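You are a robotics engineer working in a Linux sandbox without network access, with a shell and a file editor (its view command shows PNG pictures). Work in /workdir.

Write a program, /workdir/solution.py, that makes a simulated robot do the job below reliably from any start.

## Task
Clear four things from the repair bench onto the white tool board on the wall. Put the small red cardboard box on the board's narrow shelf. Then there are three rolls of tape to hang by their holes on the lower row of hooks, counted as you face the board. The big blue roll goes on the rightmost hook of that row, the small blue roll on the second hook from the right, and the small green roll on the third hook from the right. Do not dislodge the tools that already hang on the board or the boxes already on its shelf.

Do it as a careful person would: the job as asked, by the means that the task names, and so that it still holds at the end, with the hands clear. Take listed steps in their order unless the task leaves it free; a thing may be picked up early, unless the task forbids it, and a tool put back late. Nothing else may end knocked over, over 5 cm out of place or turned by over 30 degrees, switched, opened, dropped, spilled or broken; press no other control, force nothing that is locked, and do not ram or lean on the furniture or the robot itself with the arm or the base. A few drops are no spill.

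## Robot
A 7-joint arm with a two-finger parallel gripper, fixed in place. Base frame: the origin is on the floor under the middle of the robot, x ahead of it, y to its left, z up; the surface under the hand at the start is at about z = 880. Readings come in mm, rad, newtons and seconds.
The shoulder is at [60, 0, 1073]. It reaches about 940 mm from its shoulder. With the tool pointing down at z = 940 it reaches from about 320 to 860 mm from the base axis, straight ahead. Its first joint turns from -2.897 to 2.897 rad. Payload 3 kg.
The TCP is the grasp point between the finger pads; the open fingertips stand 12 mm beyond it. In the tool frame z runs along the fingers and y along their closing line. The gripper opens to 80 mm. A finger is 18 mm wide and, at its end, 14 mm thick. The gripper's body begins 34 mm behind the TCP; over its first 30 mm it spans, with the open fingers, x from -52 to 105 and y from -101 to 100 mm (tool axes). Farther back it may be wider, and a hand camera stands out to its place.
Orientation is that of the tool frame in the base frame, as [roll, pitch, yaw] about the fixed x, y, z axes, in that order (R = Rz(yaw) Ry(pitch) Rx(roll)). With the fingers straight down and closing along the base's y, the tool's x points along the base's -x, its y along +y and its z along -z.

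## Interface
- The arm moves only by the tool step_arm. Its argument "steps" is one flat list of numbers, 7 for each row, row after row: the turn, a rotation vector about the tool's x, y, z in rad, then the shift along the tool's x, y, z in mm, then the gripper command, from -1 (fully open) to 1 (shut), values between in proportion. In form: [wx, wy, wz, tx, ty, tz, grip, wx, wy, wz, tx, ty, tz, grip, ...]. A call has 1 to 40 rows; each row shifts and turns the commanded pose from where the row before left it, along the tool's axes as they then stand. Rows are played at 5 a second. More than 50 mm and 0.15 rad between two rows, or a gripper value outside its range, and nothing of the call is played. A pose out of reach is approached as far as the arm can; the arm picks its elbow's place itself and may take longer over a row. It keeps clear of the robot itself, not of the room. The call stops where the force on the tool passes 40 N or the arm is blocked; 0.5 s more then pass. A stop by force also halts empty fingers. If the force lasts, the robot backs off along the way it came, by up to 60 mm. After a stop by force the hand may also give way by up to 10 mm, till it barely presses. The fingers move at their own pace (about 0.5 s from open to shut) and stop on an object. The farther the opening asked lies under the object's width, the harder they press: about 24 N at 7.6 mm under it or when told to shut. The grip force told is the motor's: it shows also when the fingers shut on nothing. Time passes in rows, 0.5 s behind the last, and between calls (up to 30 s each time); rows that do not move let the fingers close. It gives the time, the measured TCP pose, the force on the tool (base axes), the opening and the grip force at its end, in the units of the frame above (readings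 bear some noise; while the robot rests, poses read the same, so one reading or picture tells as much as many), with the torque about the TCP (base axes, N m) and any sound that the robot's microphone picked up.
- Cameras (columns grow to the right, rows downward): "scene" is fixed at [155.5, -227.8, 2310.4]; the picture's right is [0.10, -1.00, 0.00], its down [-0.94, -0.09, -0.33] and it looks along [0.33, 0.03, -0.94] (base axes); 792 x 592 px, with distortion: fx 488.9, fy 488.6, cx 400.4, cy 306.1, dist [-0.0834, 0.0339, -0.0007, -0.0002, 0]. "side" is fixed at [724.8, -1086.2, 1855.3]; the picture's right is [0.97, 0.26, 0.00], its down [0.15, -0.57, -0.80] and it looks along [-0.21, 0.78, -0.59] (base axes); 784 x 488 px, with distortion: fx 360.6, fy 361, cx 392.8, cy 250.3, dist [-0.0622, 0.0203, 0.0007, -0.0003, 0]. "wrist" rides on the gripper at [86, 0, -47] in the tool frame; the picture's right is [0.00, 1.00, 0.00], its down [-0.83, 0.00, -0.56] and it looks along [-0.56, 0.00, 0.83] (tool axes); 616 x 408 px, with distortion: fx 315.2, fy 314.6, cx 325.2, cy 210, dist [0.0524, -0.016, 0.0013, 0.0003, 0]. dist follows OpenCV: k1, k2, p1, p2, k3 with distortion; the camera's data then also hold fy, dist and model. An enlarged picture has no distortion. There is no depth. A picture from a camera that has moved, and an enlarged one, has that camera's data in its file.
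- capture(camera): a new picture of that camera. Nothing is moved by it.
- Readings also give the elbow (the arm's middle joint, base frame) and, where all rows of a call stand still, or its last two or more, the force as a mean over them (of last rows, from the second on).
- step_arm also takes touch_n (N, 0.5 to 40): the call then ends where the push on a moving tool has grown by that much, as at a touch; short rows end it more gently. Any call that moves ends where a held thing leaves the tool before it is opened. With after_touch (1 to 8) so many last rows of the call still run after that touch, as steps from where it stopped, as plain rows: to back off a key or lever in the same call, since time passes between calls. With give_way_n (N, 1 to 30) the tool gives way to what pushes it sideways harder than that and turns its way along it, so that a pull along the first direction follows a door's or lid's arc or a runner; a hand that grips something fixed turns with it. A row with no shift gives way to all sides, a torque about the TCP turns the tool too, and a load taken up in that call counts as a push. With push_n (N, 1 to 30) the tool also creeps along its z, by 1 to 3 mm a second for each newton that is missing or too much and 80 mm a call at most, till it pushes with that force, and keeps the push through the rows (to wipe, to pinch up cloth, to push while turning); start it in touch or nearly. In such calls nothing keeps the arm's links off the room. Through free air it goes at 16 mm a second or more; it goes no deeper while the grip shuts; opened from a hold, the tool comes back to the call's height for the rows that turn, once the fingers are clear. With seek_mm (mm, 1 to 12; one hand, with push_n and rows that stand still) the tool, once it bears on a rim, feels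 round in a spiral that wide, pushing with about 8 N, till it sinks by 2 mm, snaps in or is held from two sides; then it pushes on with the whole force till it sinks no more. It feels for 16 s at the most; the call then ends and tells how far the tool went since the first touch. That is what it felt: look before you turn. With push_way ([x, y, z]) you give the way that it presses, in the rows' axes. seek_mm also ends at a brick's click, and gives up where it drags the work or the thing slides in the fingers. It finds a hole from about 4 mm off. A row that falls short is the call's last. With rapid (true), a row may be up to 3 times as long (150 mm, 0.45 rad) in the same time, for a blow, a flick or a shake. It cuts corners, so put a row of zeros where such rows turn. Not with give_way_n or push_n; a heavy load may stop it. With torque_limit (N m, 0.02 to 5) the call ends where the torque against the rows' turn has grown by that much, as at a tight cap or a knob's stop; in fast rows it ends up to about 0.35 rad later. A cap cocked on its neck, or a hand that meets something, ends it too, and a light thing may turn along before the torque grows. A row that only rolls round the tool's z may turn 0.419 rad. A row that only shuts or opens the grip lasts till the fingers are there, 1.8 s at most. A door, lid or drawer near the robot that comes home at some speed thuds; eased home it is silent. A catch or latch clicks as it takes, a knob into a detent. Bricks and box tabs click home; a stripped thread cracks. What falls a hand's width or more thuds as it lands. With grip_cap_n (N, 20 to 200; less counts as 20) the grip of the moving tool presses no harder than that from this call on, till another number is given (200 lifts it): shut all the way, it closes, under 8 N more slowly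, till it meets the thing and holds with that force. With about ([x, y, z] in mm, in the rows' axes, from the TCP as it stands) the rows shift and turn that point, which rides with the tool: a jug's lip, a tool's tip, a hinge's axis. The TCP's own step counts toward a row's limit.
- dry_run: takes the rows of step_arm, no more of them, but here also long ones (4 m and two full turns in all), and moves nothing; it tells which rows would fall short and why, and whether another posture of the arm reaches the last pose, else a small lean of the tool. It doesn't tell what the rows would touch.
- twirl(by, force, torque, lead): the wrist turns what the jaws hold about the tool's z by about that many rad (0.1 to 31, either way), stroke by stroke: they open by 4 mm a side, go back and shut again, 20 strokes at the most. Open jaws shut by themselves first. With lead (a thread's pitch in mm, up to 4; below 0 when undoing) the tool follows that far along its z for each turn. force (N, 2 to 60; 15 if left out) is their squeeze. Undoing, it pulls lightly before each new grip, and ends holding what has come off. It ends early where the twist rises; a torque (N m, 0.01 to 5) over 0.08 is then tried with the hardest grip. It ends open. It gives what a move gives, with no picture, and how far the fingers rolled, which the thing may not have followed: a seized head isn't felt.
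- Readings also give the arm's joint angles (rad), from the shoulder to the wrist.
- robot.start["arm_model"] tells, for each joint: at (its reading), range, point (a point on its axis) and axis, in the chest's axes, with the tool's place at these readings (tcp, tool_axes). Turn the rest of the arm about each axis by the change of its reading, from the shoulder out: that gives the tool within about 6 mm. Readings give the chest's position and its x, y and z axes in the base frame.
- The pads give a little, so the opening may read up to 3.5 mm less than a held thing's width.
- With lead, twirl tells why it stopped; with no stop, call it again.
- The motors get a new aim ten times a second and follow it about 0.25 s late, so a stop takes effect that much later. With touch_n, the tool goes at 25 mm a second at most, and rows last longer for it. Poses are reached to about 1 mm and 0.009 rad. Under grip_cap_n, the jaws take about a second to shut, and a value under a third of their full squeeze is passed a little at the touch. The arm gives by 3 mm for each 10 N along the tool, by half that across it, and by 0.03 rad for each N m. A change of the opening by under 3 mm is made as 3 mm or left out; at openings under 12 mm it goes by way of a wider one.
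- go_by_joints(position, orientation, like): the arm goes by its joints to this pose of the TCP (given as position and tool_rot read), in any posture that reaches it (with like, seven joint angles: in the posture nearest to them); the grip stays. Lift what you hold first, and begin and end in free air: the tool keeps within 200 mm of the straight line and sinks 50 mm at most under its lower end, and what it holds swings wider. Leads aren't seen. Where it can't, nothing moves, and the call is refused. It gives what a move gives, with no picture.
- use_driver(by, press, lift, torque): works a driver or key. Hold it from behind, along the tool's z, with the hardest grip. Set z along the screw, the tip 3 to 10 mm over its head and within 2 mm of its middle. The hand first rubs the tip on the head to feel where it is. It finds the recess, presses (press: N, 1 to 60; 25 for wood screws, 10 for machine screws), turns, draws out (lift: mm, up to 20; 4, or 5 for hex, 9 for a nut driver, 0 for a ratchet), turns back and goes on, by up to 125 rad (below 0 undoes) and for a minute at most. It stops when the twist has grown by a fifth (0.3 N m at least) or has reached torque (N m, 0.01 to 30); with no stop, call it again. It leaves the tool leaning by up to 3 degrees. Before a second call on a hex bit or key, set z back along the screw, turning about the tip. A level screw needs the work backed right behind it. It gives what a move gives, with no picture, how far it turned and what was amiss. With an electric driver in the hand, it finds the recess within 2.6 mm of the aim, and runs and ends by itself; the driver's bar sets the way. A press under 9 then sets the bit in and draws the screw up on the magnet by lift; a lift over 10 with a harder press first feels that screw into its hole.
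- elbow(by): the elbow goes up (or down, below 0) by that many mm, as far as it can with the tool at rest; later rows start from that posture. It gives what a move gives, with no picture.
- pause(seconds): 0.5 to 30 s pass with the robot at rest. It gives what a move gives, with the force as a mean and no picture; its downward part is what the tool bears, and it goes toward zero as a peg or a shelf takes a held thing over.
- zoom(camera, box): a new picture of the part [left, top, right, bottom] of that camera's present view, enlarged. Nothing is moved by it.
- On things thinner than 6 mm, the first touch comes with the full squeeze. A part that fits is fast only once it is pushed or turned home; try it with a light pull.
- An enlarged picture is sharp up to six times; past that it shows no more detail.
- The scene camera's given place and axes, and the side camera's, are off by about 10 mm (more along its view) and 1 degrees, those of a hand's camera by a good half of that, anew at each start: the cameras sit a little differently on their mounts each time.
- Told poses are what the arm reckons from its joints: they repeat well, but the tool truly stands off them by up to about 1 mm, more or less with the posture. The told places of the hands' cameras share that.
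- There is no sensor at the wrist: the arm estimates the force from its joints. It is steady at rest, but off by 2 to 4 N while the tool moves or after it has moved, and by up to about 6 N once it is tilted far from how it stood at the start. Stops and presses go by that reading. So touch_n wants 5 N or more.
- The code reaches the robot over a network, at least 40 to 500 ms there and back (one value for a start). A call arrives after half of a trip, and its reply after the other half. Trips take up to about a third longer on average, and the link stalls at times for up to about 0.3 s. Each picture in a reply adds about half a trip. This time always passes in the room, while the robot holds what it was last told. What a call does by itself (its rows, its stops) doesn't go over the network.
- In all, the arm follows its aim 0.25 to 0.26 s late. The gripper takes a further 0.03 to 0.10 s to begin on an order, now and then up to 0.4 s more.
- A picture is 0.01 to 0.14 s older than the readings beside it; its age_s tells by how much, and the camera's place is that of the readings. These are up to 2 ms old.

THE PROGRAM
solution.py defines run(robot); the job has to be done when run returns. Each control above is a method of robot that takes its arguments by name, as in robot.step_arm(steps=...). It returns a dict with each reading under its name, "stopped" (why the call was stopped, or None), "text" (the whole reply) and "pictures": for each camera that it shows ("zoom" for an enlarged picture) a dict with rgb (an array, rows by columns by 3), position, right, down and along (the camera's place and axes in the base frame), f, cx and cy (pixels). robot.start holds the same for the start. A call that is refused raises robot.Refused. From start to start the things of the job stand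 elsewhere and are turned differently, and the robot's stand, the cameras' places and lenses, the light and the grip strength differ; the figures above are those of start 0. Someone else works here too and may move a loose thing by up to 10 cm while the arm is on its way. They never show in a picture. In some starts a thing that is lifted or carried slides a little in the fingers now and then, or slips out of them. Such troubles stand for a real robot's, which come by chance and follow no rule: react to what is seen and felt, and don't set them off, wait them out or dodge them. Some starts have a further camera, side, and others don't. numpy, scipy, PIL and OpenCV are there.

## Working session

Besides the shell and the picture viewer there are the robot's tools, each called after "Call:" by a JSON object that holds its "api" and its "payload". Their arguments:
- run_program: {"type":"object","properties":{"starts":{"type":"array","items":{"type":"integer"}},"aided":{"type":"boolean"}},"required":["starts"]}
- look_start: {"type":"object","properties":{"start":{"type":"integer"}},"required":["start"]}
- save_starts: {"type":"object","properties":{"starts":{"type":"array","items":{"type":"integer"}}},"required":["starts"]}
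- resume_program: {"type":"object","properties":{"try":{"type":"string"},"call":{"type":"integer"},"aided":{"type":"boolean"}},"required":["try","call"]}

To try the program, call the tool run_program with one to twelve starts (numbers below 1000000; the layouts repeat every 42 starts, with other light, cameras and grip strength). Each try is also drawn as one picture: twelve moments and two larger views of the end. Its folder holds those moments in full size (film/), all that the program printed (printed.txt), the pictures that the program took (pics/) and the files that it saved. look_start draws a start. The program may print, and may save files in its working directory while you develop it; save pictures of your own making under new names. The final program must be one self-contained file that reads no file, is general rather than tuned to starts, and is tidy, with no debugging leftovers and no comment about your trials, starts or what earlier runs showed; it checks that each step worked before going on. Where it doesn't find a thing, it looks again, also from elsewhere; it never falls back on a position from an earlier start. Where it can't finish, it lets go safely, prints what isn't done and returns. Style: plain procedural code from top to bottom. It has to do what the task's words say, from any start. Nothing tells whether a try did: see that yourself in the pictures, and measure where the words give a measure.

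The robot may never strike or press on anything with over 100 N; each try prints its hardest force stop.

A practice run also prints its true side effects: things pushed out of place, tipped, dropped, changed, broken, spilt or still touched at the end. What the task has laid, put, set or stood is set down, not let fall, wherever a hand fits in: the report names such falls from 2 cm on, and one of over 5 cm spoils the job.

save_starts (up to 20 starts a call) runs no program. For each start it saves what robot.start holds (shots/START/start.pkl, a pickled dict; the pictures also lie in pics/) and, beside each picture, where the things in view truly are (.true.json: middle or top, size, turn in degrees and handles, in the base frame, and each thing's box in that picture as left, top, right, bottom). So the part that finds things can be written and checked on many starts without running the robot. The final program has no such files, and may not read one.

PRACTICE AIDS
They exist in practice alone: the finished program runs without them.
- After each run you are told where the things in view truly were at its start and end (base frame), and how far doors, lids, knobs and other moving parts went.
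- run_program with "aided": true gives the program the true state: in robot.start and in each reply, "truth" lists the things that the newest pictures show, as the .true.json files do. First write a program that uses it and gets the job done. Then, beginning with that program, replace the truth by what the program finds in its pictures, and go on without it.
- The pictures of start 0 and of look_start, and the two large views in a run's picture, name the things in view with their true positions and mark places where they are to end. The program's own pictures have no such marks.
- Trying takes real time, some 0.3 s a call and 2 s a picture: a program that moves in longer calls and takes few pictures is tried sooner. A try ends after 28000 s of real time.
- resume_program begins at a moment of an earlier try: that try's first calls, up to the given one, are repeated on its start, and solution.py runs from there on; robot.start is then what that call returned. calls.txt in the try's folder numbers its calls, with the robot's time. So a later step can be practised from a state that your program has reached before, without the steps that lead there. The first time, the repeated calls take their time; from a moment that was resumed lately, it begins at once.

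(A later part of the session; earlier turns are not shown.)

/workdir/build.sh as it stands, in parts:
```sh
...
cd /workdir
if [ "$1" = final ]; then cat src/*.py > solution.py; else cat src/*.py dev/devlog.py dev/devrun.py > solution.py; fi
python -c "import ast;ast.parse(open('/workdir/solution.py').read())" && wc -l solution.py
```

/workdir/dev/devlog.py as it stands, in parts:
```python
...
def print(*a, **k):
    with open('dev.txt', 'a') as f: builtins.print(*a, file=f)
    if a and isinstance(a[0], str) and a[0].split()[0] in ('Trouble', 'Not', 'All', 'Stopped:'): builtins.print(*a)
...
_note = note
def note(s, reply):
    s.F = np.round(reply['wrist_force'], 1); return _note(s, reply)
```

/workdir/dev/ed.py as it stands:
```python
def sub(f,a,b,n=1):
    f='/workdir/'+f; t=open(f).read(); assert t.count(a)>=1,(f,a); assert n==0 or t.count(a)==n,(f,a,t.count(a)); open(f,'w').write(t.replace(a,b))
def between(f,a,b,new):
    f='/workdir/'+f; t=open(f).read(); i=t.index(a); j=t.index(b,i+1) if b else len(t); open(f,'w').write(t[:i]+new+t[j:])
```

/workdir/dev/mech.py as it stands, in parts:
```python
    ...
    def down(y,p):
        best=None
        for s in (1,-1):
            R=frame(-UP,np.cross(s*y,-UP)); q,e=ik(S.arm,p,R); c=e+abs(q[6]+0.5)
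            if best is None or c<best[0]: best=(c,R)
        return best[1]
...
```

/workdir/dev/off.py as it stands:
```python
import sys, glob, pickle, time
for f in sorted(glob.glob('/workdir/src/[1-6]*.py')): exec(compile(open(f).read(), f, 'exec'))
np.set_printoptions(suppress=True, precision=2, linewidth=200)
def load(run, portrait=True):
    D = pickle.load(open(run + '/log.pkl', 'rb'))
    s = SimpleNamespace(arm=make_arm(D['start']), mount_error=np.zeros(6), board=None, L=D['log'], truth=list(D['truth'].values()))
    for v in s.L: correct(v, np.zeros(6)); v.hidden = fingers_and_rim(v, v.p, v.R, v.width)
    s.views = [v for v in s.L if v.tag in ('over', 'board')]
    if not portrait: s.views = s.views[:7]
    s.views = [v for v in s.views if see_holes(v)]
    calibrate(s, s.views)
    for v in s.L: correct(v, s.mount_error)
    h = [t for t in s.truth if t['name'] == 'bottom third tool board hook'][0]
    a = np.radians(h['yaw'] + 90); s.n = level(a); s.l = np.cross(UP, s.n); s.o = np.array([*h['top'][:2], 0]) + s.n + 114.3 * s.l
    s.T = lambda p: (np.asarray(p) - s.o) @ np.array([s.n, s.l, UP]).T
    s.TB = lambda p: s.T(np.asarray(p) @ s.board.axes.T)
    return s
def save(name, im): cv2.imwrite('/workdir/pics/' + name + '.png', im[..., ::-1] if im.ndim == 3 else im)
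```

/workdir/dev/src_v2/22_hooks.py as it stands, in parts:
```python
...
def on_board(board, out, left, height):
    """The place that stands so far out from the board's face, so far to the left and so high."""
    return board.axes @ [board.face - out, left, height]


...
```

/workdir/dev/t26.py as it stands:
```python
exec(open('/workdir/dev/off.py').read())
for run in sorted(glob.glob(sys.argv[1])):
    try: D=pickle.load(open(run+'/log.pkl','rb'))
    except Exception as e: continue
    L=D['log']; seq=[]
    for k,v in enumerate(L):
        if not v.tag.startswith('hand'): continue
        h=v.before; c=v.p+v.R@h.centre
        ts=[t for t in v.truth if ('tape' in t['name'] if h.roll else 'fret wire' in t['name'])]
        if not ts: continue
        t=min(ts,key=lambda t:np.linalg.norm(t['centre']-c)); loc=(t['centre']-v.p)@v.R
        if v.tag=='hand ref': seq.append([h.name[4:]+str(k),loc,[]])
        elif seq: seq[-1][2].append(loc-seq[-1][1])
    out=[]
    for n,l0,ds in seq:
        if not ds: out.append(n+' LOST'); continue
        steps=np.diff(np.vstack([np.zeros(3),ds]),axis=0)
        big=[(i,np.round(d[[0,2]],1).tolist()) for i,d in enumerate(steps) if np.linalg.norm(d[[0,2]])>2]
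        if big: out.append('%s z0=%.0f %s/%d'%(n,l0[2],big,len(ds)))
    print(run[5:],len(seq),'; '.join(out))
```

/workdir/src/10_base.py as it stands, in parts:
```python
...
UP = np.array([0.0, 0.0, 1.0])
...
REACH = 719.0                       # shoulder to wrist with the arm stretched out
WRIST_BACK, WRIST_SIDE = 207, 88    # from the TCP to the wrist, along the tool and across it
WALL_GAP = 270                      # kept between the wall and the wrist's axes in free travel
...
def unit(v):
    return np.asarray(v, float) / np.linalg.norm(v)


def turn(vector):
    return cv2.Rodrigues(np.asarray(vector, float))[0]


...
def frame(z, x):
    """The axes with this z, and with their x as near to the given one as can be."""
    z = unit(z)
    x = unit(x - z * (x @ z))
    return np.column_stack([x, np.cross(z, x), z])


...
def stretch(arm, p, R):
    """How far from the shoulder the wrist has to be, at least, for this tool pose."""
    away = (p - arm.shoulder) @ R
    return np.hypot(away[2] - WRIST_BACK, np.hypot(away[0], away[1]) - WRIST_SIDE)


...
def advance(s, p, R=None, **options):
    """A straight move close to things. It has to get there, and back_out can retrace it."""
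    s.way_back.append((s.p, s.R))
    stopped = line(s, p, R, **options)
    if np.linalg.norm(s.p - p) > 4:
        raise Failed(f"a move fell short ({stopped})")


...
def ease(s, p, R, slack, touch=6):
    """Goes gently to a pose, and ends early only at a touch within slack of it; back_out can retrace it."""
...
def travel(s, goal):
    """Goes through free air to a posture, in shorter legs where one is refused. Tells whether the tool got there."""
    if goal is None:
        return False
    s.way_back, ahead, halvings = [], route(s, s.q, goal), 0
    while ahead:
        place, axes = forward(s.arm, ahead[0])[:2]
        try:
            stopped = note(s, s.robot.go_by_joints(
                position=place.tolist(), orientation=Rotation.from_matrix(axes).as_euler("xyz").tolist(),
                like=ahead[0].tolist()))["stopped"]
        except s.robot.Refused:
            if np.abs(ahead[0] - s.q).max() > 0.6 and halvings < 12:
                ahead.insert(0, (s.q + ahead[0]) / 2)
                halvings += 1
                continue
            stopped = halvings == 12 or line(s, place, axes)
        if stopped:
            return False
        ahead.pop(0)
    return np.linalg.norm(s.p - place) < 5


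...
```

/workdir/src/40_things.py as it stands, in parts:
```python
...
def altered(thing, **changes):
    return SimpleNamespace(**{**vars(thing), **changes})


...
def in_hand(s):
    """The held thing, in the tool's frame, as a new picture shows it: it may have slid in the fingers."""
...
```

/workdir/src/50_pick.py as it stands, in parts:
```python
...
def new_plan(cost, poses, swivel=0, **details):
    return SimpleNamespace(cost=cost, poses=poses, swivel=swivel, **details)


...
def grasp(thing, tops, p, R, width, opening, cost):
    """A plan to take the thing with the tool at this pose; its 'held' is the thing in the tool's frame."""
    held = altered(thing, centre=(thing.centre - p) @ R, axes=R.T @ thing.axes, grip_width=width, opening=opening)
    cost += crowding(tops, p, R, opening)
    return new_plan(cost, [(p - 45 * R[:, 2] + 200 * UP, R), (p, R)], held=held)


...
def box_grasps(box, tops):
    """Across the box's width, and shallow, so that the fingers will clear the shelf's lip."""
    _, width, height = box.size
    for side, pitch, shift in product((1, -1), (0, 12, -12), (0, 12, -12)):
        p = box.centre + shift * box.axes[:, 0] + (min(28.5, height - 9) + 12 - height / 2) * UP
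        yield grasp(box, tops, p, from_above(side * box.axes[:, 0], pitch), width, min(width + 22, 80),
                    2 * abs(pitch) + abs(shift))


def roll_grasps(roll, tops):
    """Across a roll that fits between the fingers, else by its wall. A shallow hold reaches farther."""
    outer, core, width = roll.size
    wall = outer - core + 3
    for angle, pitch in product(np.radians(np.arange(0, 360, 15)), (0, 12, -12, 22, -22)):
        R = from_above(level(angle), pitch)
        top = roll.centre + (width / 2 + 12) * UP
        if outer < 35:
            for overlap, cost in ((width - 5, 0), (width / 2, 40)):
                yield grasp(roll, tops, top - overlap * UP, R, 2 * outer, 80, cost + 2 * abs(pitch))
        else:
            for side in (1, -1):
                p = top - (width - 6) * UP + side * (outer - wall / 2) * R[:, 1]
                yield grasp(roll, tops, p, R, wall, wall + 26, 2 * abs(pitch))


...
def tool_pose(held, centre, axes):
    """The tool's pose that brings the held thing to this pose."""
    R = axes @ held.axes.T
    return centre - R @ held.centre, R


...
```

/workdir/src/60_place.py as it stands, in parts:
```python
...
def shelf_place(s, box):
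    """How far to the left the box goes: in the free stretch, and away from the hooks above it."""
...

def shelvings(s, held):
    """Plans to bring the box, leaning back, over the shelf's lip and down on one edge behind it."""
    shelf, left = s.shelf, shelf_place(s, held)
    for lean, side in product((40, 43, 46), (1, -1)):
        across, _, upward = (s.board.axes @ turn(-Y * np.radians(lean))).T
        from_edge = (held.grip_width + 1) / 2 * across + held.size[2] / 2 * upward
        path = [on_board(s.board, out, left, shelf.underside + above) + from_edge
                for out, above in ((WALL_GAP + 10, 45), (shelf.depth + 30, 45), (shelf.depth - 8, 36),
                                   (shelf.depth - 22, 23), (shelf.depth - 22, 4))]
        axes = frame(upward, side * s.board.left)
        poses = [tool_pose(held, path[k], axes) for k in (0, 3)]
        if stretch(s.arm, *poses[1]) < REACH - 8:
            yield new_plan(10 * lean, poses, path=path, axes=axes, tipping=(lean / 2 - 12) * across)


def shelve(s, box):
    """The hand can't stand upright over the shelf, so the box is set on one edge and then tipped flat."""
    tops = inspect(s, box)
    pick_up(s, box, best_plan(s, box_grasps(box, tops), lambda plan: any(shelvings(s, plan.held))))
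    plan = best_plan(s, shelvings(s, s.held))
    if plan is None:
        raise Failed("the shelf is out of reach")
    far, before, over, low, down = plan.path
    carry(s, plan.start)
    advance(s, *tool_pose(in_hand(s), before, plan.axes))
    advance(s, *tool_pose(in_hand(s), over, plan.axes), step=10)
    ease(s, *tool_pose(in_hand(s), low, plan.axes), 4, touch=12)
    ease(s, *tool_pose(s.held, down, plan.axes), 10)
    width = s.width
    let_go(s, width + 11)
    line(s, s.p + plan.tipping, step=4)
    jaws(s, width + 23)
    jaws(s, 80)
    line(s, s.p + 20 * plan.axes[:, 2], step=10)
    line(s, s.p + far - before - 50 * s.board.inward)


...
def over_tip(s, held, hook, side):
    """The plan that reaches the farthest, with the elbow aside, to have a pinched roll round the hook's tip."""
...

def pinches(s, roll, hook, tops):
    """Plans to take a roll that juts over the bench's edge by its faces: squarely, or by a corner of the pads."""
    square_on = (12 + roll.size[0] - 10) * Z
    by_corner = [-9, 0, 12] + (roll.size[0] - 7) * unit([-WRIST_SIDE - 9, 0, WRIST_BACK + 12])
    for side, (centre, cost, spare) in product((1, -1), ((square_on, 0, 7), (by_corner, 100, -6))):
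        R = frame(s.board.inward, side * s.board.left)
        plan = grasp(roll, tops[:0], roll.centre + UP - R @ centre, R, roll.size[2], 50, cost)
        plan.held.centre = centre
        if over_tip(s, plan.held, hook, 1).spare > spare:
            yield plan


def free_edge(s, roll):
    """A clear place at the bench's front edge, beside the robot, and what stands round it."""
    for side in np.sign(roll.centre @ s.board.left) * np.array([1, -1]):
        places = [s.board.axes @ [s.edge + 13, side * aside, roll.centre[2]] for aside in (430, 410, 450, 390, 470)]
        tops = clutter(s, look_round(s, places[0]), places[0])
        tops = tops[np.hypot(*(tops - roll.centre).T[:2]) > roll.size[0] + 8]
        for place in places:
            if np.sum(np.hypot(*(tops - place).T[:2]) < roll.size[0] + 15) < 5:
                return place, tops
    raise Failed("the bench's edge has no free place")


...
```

```bash
cd /workdir; python dev/t26.py 'runs/01[689]*'; sed -n 1,400p runs/019_start45/calls.txt | awk '{print $NF}' | sort | uniq -c; cat runs/019_start45/printed.txt | head
```

```text
016_start1 0 
016_start11 7 
016_start13 4 
016_start17 5 small blue roll45 z0=8 [(0, [-0.5, 9.2])]/3
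016_start18 4 small blue roll44 z0=6 [(0, [2.7, 8.0]), (2, [3.9, -0.8])]/3
016_start3 4 
016_start7 5 small green roll62 z0=7 [(0, [-1.6, 9.0])]/2; small green roll72 z0=34 [(0, [13.2, 1.9])]/4
016_start9 4 small blue roll44 z0=8 [(0, [1.0, 3.9])]/3; small green roll56 z0=9 [(0, [-6.4, 8.7])]/3
018_start1 4 
018_start11 7 small green roll94 LOST
018_start49 5 
018_start52 6 red box20 LOST; red box29 z0=17 [(0, [-2.5, 8.0])]/3; small blue roll53 LOST; small blue roll62 z0=5 [(0, [-1.9, 2.7])]/3
018_start54 4 
018_start61 5 red box21 z0=23 [(0, [-2.0, 0.8])]/3; small blue roll53 z0=8 [(0, [1.2, 4.0])]/3; small green roll65 LOST
019_start42 4 red box20 z0=23 [(0, [0.2, 3.3])]/1; small green roll117 z0=7 [(1, [-3.7, 0.1])]/3
019_start45 4 red box29 z0=21 [(2, [-0.1, 2.5])]/3; big blue roll41 z0=7 [(0, [-0.2, 3.2])]/3; small blue roll53 z0=6 [(0, [-1.2, 2.0])]/3
019_start46 5 red box21 z0=21 [(0, [-0.6, 3.7])]/3; small blue roll45 LOST; small blue roll54 z0=7 [(0, [0.0, 8.0])]/3
019_start53 6 red box21 LOST; red box30 LOST; small blue roll122 z0=7 [(0, [3.6, 6.2]), (1, [2.8, -0.9])]/3; small green roll149 z0=35 [(0, [0.6, 5.1]), (2, [2.6, -0.6])]/4
019_start56 7 red box21 z0=22 [(0, [-0.4, 5.1])]/3; small blue roll53 z0=8 [(0, [0.6, 5.3])]/3; small green roll70 LOST; small green roll84 LOST; small green roll108 z0=33 [(0, [-1.6, 5.4])]/4
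019_start59 5 red box21 z0=22 [(0, [0.4, 2.4])]/3; small blue roll45 z0=6 [(0, [0.1, 4.2])]/3; small green roll72 LOST
019_start91 5 red box21 z0=22 [(0, [-2.0, 7.3])]/3; small blue roll45 z0=8 [(0, [8.0, 11.7])]/3
019_start95 5 
     74 capture
     58 go_by_joints
     62 step_arm
Trouble with the red box: it is no longer where it was.
All four things are on the tool board.
```

```bash
cd /workdir; python - <<'EOF'
import re
def show(run,a,b):
    L=open(f'runs/{run}/calls.txt').read().splitlines()
    print(run,' | '.join(l for l in L[a:b]))
import pickle
from types import SimpleNamespace
for run,ks in (('019_start53',(21,30)),('019_start59',(72,)),('019_start42',(20,)),('019_start56',(70,84)),('019_start46',(45,)),('018_start52',(20,53)),('018_start61',(65,))):
    L=open(f'runs/{run}/calls.txt').read().splitlines()
    caps=[i for i,l in enumerate(L) if 'capture' in l]
    for k in ks:
        i=caps[k]; t0=float(L[i].split()[1])
        print(run,k,[(round(float(l.split()[1])-t0,1),l.split()[3][:4]) for l in L[i+1:i+7]])
EOF
grep -h "the held thi" runs/01[689]*/printed.txt runs/019*/dev.txt | cut -c1-150
```

```text
019_start53 21 [(2.0, 'step'), (3.5, 'step'), (5.4, 'step'), (10.8, 'go_b'), (11.0, 'capt'), (13.8, 'go_b')]
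019_start53 30 [(2.6, 'step'), (4.5, 'go_b'), (6.0, 'step'), (7.9, 'step'), (9.9, 'go_b'), (10.1, 'capt')]
019_start59 72 [(2.5, 'step'), (4.7, 'go_b'), (6.0, 'go_b'), (7.2, 'go_b'), (8.6, 'step'), (10.4, 'step')]
019_start42 20 [(2.5, 'step'), (4.6, 'go_b'), (4.6, 'capt'), (6.5, 'step'), (8.9, 'step'), (10.3, 'step')]
019_start56 70 [(1.8, 'step'), (3.2, 'step'), (5.1, 'step'), (8.4, 'go_b'), (8.5, 'capt'), (11.3, 'go_b')]
019_start56 84 [(2.5, 'step'), (3.9, 'step'), (5.8, 'step'), (10.3, 'go_b'), (10.4, 'capt'), (13.3, 'go_b')]
019_start46 45 [(1.6, 'step'), (3.1, 'step'), (5.3, 'step'), (8.9, 'go_b'), (9.1, 'capt'), (11.4, 'go_b')]
018_start52 20 [(2.2, 'step'), (4.1, 'step'), (7.3, 'go_b'), (7.5, 'capt'), (10.0, 'go_b'), (10.2, 'capt')]
018_start52 53 [(1.6, 'step'), (3.2, 'go_b'), (11.9, 'step'), (13.3, 'step'), (15.2, 'step'), (17.5, 'step')]
018_start61 65 [(2.2, 'step'), (4.0, 'step'), (9.9, 'go_b'), (10.0, 'capt'), (12.3, 'go_b'), (12.5, 'capt')]
   line off [ -0.4  -0.4 -33.6] [-0.1 -0.7 -0.2  2.6 -0.1  1.3 -1.7] [ 1.2 -1.2  0.6] stopped in row 7: the held thi
   line off [   0.7   -0.  -127.4] [-1.  -0.6  0.2  2.8  0.2  0.9 -2.2] [-0.5  0.3  1.7] stopped in row 4: the held thi
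   line off [  0.5  -0.1 -40.7] [ 1.3 -1.3 -0.8  2.6 -0.8  1.6 -3.5] [-2.5 -1.9 -1.2] stopped in row 7: the held thi
   line off [ 0.1 -0.1 -1.5] [-0.2  0.2 -0.2  1.2  0.3  1.1 -2. ] [-1.3  0.6  1.3] stopped in row 6: the held thi
   line off [  -1.     0.5 -127. ] [ 0.1 -0.4 -0.2  2.7 -0.1  0.9 -2.1] [-0.5  0.   1.3] stopped in row 4: the held thi
   line off [ -0.5  -0.  -83.7] [ 0.6 -0.4 -0.2  2.5 -0.1  1.  -3.2] [-2.1 -0.1  1. ] stopped in row 6: the held thi
  go [ 415.  480. 1388.] [ 0.7 -0.3  0.1  2.  -0.2  1.2 -0.7] [ 1.  -0.2  0.   1.8 -0.2  0.8 -1.3] gap 367 low 1101 the held thing left the tool; the 
   line off [ -0.1   0.6 -90.5] [ 0.6 -0.7 -0.2  2.8 -0.2  1.  -1.4] [-2.4  0.6  2.6] stopped in row 5: the held thi
   line off [ 0.3 -0.7 -0.4] [ 0.1 -0.8  0.2  2.6  0.1  1.3 -2.4] [ 0.3  1.3 -2.6] stopped in row 9: the held thi
  go [ 529.  356. 1057.] [-0.9 -0.3  1.2  2.1  0.6  1.2  0.2] [-0.9  0.1  1.6  2.2  0.2  0.6  0.5] gap 385 low 1051 the held thing left the tool; the 
```

View /workdir/start0/pics/000_side.png

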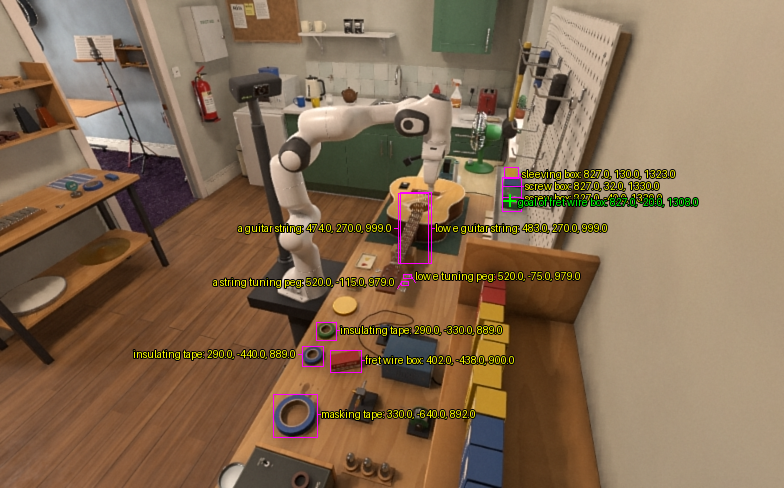

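```bash
cd /workdir; grep -h "refused" runs/019_start53/dev.txt runs/019_start42/dev.txt runs/019_start59/dev.txt | awk -F']' '{print $1"] like"$3"]"}' | sort | uniq -c | sort -rn | head -24; grep -il "lip" dev/*.py | head
```

```text
     20   refused [-300.  362. 1337.] like [ 2.1 -0.2  0.   1.7  0.6  1.6  1.3]
     20   refused [ -45.  467. 1341.] like [ 2.  -0.2  0.1  1.7 -0.6  1.7 -1.1]
     16   refused [-300.  362. 1338.] like [ 2.1 -0.2  0.   1.7  0.6  1.6  1.3]
     12   refused [ 532.   92. 1376.] like [-0.8 -1.   0.8  2.3  0.   0.5  0.7]
     12   refused [ 511.   88. 1365.] like [-0.8 -1.1  0.8  2.4  0.1  0.4  0.6]
      7   refused [-165.  440. 1337.] like [ 2.2 -0.1  0.1  1.6 -0.6  1.7 -1.1]
      6   refused [-163.  441. 1338.] like [ 2.2 -0.1  0.1  1.6 -0.6  1.7 -1.1]
      5   refused [ 488.  108. 1379.] like [-0.4 -0.9  0.6  2.4 -0.3  0.6  0.9]
      4   refused [-138.  453. 1321.] like [ 1.8 -0.2  0.   1.7  0.5  1.6  1. ]
      3   refused [ 508.  109. 1392.] like [-0.5 -0.9  0.6  2.3 -0.4  0.6  0.9]
      2   refused [-137.  453. 1322.] like [ 1.8 -0.2  0.   1.7  0.5  1.6  1. ]
      2   refused [-137.  453. 1321.] like [ 1.8 -0.2  0.   1.7  0.5  1.6  1. ]
      2   refused [ 489.  109. 1380.] like [-0.4 -0.9  0.6  2.4 -0.3  0.6  0.9]
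      2   refused [ 295.  520. 1392.] like [-0.1 -0.8  1.   2.1 -0.   0.4  0.7]
      1   refused [-138.  453. 1322.] like [ 1.8 -0.2  0.   1.7  0.5  1.6  1. ]
      1   refused [ 508.  109. 1393.] like [-0.5 -0.9  0.6  2.3 -0.4  0.6  0.9]
      1   refused [ 507.  110. 1394.] like [-0.5 -0.9  0.6  2.3 -0.4  0.6  0.9]
      1   refused [ 507.  109. 1393.] like [-0.5 -0.9  0.6  2.3 -0.4  0.6  0.9]
      1   refused [ 506.  111. 1397.] like [-0.5 -0.9  0.6  2.3 -0.4  0.6  0.9]
      1   refused [ 503.  112. 1401.] like [-0.5 -0.9  0.6  2.3 -0.4  0.6  0.9]
      1   refused [ 500.  112. 1409.] like [-0.5 -0.9  0.6  2.3 -0.3  0.6  0.9]
      1   refused [ 499.  110. 1384.] like [-0.5 -0.9  0.6  2.4 -0.3  0.6  0.9]
      1   refused [ 493.  111. 1381.] like [-0.5 -0.9  0.6  2.4 -0.3  0.6  0.9]
      1   refused [ 493.  110. 1422.] like [-0.5 -0.9  0.6  2.3 -0.3  0.6  0.8]
dev/base.py
dev/kin.py
dev/survey1.py
dev/t23.py
dev/t3.py
dev/t4.py
dev/t6.py
dev/tri.py
```

```bash
cd /workdir; python - <<'EOF'
import pickle,json,glob,numpy as np
D=pickle.load(open('runs/019_start42/log.pkl','rb'))
print(D['start'].keys()); print(D['start']['arm_model'].keys())
from PIL import Image
a=Image.open('start0/pics/000_scene.png').convert('RGB'); a.resize((792,592)).save('pics/m0.png')
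EOF
```

```text
dict_keys(['stopped', 'text', 'time_s', 'position', 'tool_rot', 'wrist_force', 'wrist_torque', 'width', 'grip_force', 'joint angles', 'elbow', 'chest position', 'chest axes', 'truth', 'arm_model'])
dict_keys(['at', 'range', 'point', 'axis', 'slides', 'tcp', 'tool_axes'])
```

View /workdir/pics/m0.png

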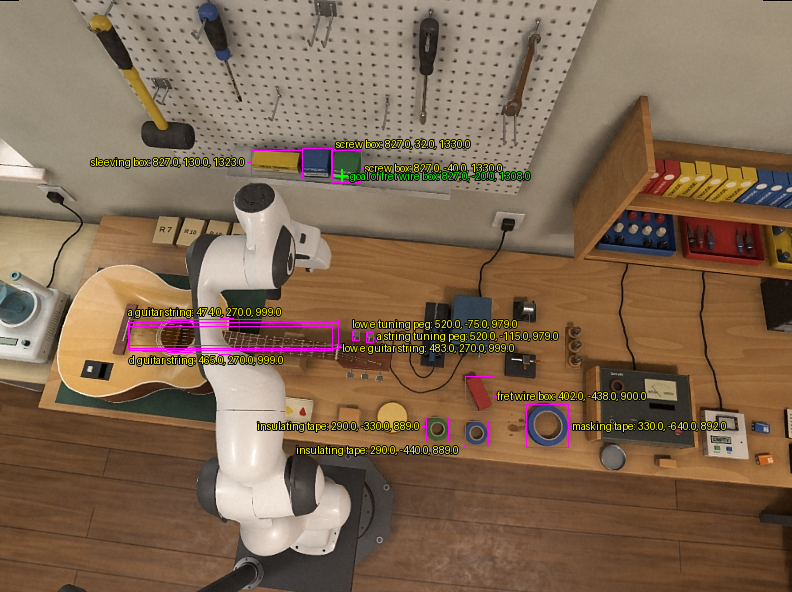

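```bash
cd /workdir; cat > /tmp/e.py <<'EOF'
exec(open('/workdir/dev/ed.py').read())
sub('src/10_base.py','> 0.6 and halvings < 12:','> 1.2 and halvings < 8:')
sub('src/10_base.py','halvings == 12 or','halvings == 8 or')
sub('src/50_pick.py','''    """Across the box's width, and shallow, so that the fingers will clear the shelf's lip."""
    _, width, height = box.size
''','''    """Across the box's width, with the fingertips halfway down."""
    width = box.size[1]
''')
sub('src/50_pick.py','''(min(28.5, height - 9) + 12 - height / 2) * UP''','''12 * UP''')
sub('src/50_pick.py','for overlap, cost in ((width - 5, 0), (width / 2, 40)):','for overlap, cost in ((width - 3, 0), (width - 6, 25), (width / 2, 70)):')
sub('src/50_pick.py','p = top - (width - 6) * UP','p = top - (width - 4) * UP')
between('src/60_place.py','def shelvings(','def shelve(','''def clear_of_lip(held):
    """The held box, taken to reach far enough beyond the fingertips for these to stay above the shelf's lip."""
    upward = held.axes[:, 2]
    beyond = held.size[2] / 2 - held.centre @ upward - 12
    return altered(held, centre=held.centre - max(0, 27 - beyond) * upward)


def shelvings(s, held):
    """Plans to bring the box, leaning back, over the shelf's lip and down on one edge behind it."""
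    shelf, left = s.shelf, shelf_place(s, held)
    for lean, side in product((40, 43, 46), (1, -1)):
        across, _, upward = (s.board.axes @ turn(-Y * np.radians(lean))).T
        from_edge = (held.grip_width + 1) / 2 * across + held.size[2] / 2 * upward
        path = [on_board(s.board, out, left, shelf.underside + above) + from_edge
                for out, above in ((WALL_GAP + 10, 45), (shelf.depth + 30, 45), (shelf.depth - 8, 36),
                                   (shelf.depth - 22, 23), (shelf.depth - 22, 4))]
        axes = frame(upward, side * s.board.left)
        poses = [tool_pose(clear_of_lip(held), path[k], axes) for k in (0, 3)]
        if stretch(s.arm, *poses[1]) < REACH - 8:
            yield new_plan(10 * lean, poses, path=path, axes=axes, tipping=(lean / 2 - 12) * across)


''')
sub('src/60_place.py','''    advance(s, *tool_pose(in_hand(s), before, plan.axes))
    advance(s, *tool_pose(in_hand(s), over, plan.axes), step=10)
    ease(s, *tool_pose(in_hand(s), low, plan.axes), 4, touch=12)
    ease(s, *tool_pose(s.held, down, plan.axes), 10)
''','''    advance(s, *tool_pose(clear_of_lip(in_hand(s)), before, plan.axes))
    advance(s, *tool_pose(clear_of_lip(in_hand(s)), over, plan.axes), step=10)
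    ease(s, *tool_pose(clear_of_lip(in_hand(s)), low, plan.axes), 4, touch=12)
    ease(s, *tool_pose(clear_of_lip(s.held), down, plan.axes), 10)
''')
between('src/60_place.py','def pinches(','def free_edge(','''def pinches(s, roll, hook, tops):
    """Plans to take a roll that juts over the bench's edge by its faces: squarely, or by a corner of the pads."""
    jut = roll.size[0] + s.edge - roll.centre @ s.board.inward
    deep, shallow = ((12 + roll.size[0] - overlap) * Z for overlap in (np.clip(jut - 4, 10, 17), 10))
    by_corner = [-9, 0, 12] + (roll.size[0] - 7) * unit([-WRIST_SIDE - 9, 0, WRIST_BACK + 12])
    for side, (centre, cost, spare) in product((1, -1), ((deep, 0, 7), (shallow, 100, 7), (by_corner, 200, -6))):
        R = frame(s.board.inward, side * s.board.left)
        plan = grasp(roll, tops[:0], roll.centre + UP - R @ centre, R, roll.size[2], 50, cost)
        plan.held.centre = centre
        if over_tip(s, plan.held, hook, 1).spare > spare:
            yield plan


''')
sub('src/60_place.py','[s.edge + 13, side * aside','[s.edge + 11, side * aside')
sub('dev/devlog.py','''    s.F = np.round(reply['wrist_force'], 1); return _note(s, reply)''','''    s.F = np.round(reply['wrist_force'], 1)
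    if reply.get('stopped'): print('      stop:', reply['stopped'][:150], np.round(reply['position']), s.F, 'w', reply['width'])
    return _note(s, reply)''')
EOF
python /tmp/e.py; ./build.sh; grep -n "lip" dev/t3.py dev/t4.py dev/t6.py dev/tri.py dev/survey1.py | grep -v clip | head; ls runs/019_start95/pics | head -3; python dev/hand.py 2>&1 | tail -1; cat dev/hand.py | head -20
```

```text
1385 solution.py
dev/tri.py:29:print('lip top',tri((9,(370,213)),(12,(244,151))))
000_scene.json
000_scene.png
000_side.json
IndexError: list index out of range
exec(open('/workdir/dev/off.py').read())
D=pickle.load(open(sys.argv[1]+'/log.pkl','rb')); L=D['log']; s=SimpleNamespace(**D['s'])
sel=[int(v) for v in sys.argv[2].split(',')] if sys.argv[2][0].isdigit() else [i for i,v in enumerate(L) if any(k in v.tag for k in sys.argv[2].split(','))]
cols=int(sys.argv[3]) if len(sys.argv)>3 else 3
ims=[]
def draw(im,v,th,col):
    h=cv2.convexHull(project(v,corners(th)).astype(np.float32)).round().astype(np.int32); cv2.polylines(im,[h],True,col,1)
    if th.roll:
        face=np.sign((v.eye-th.centre)@th.axes[:,2])*th.size[2]/2
        cv2.polylines(im,[project(v,th.centre+circle(th.size[1],face)@th.axes.T).round().astype(np.int32)],True,col,1)
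for i in sel:
    v=L[i]; im=v.rgb.copy()
    cv2.drawContours(im,cv2.findContours(v.hidden.astype(np.uint8),cv2.RETR_LIST,cv2.CHAIN_APPROX_NONE)[0],-1,(90,90,90),1)
    th=None
    if hasattr(v,'held'):
        for h,col in ((v.before,(255,255,0)),(v.held,(0,255,255))):
            th=altered(h,centre=v.p+v.R@h.centre,axes=v.R@h.axes); draw(im,v,th,col)
    if hasattr(v,'thing'): th=v.thing; draw(im,v,th,(255,255,0))
    if th:
        for e in colour_edges(s,v,th,10)[:2]:
```

```bash
cd /workdir; python dev/tri.py 2>&1 | tail -12
```

```text
dbl tipR (array([ -42.2, -378.7, 1520.9]), [np.float64(0.51), np.float64(0.51)])
dbl tipL (array([ -42.3, -356.5, 1520.7]), [np.float64(0.06), np.float64(0.06)])
dbl kneeR (array([ -33.6, -378.7, 1502.1]), [np.float64(0.92), np.float64(0.92)])
dbl kneeL (array([ -34.2, -356.6, 1502.4]), [np.float64(0.98), np.float64(0.98)])
dbl rootL (array([  45.9, -356.1, 1498.2]), [np.float64(0.47), np.float64(0.47)])
shelf front bottom (array([ -47. , -268.8, 1300.3]), [np.float64(0.23), np.float64(0.23)])
shelf front top (array([ -47.2, -268.7, 1307.7]), [np.float64(0.06), np.float64(0.06)])
lip top (array([ -47. , -268.6, 1321.3]), [np.float64(0.03), np.float64(0.03)])
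back top (array([  50.8, -268.2, 1307.2]), [np.float64(0.39), np.float64(0.39)])
[np.float64(61.9), np.float64(40.9), np.float64(34.7)] [ 291.17131813 -329.56187036  899.        ]
[np.float64(111.3), np.float64(81.7), np.float64(75.0)] [ 331.49162889 -639.01096892  905.        ]
edge [-605.55941012 -462.72150206  880.        ]
```

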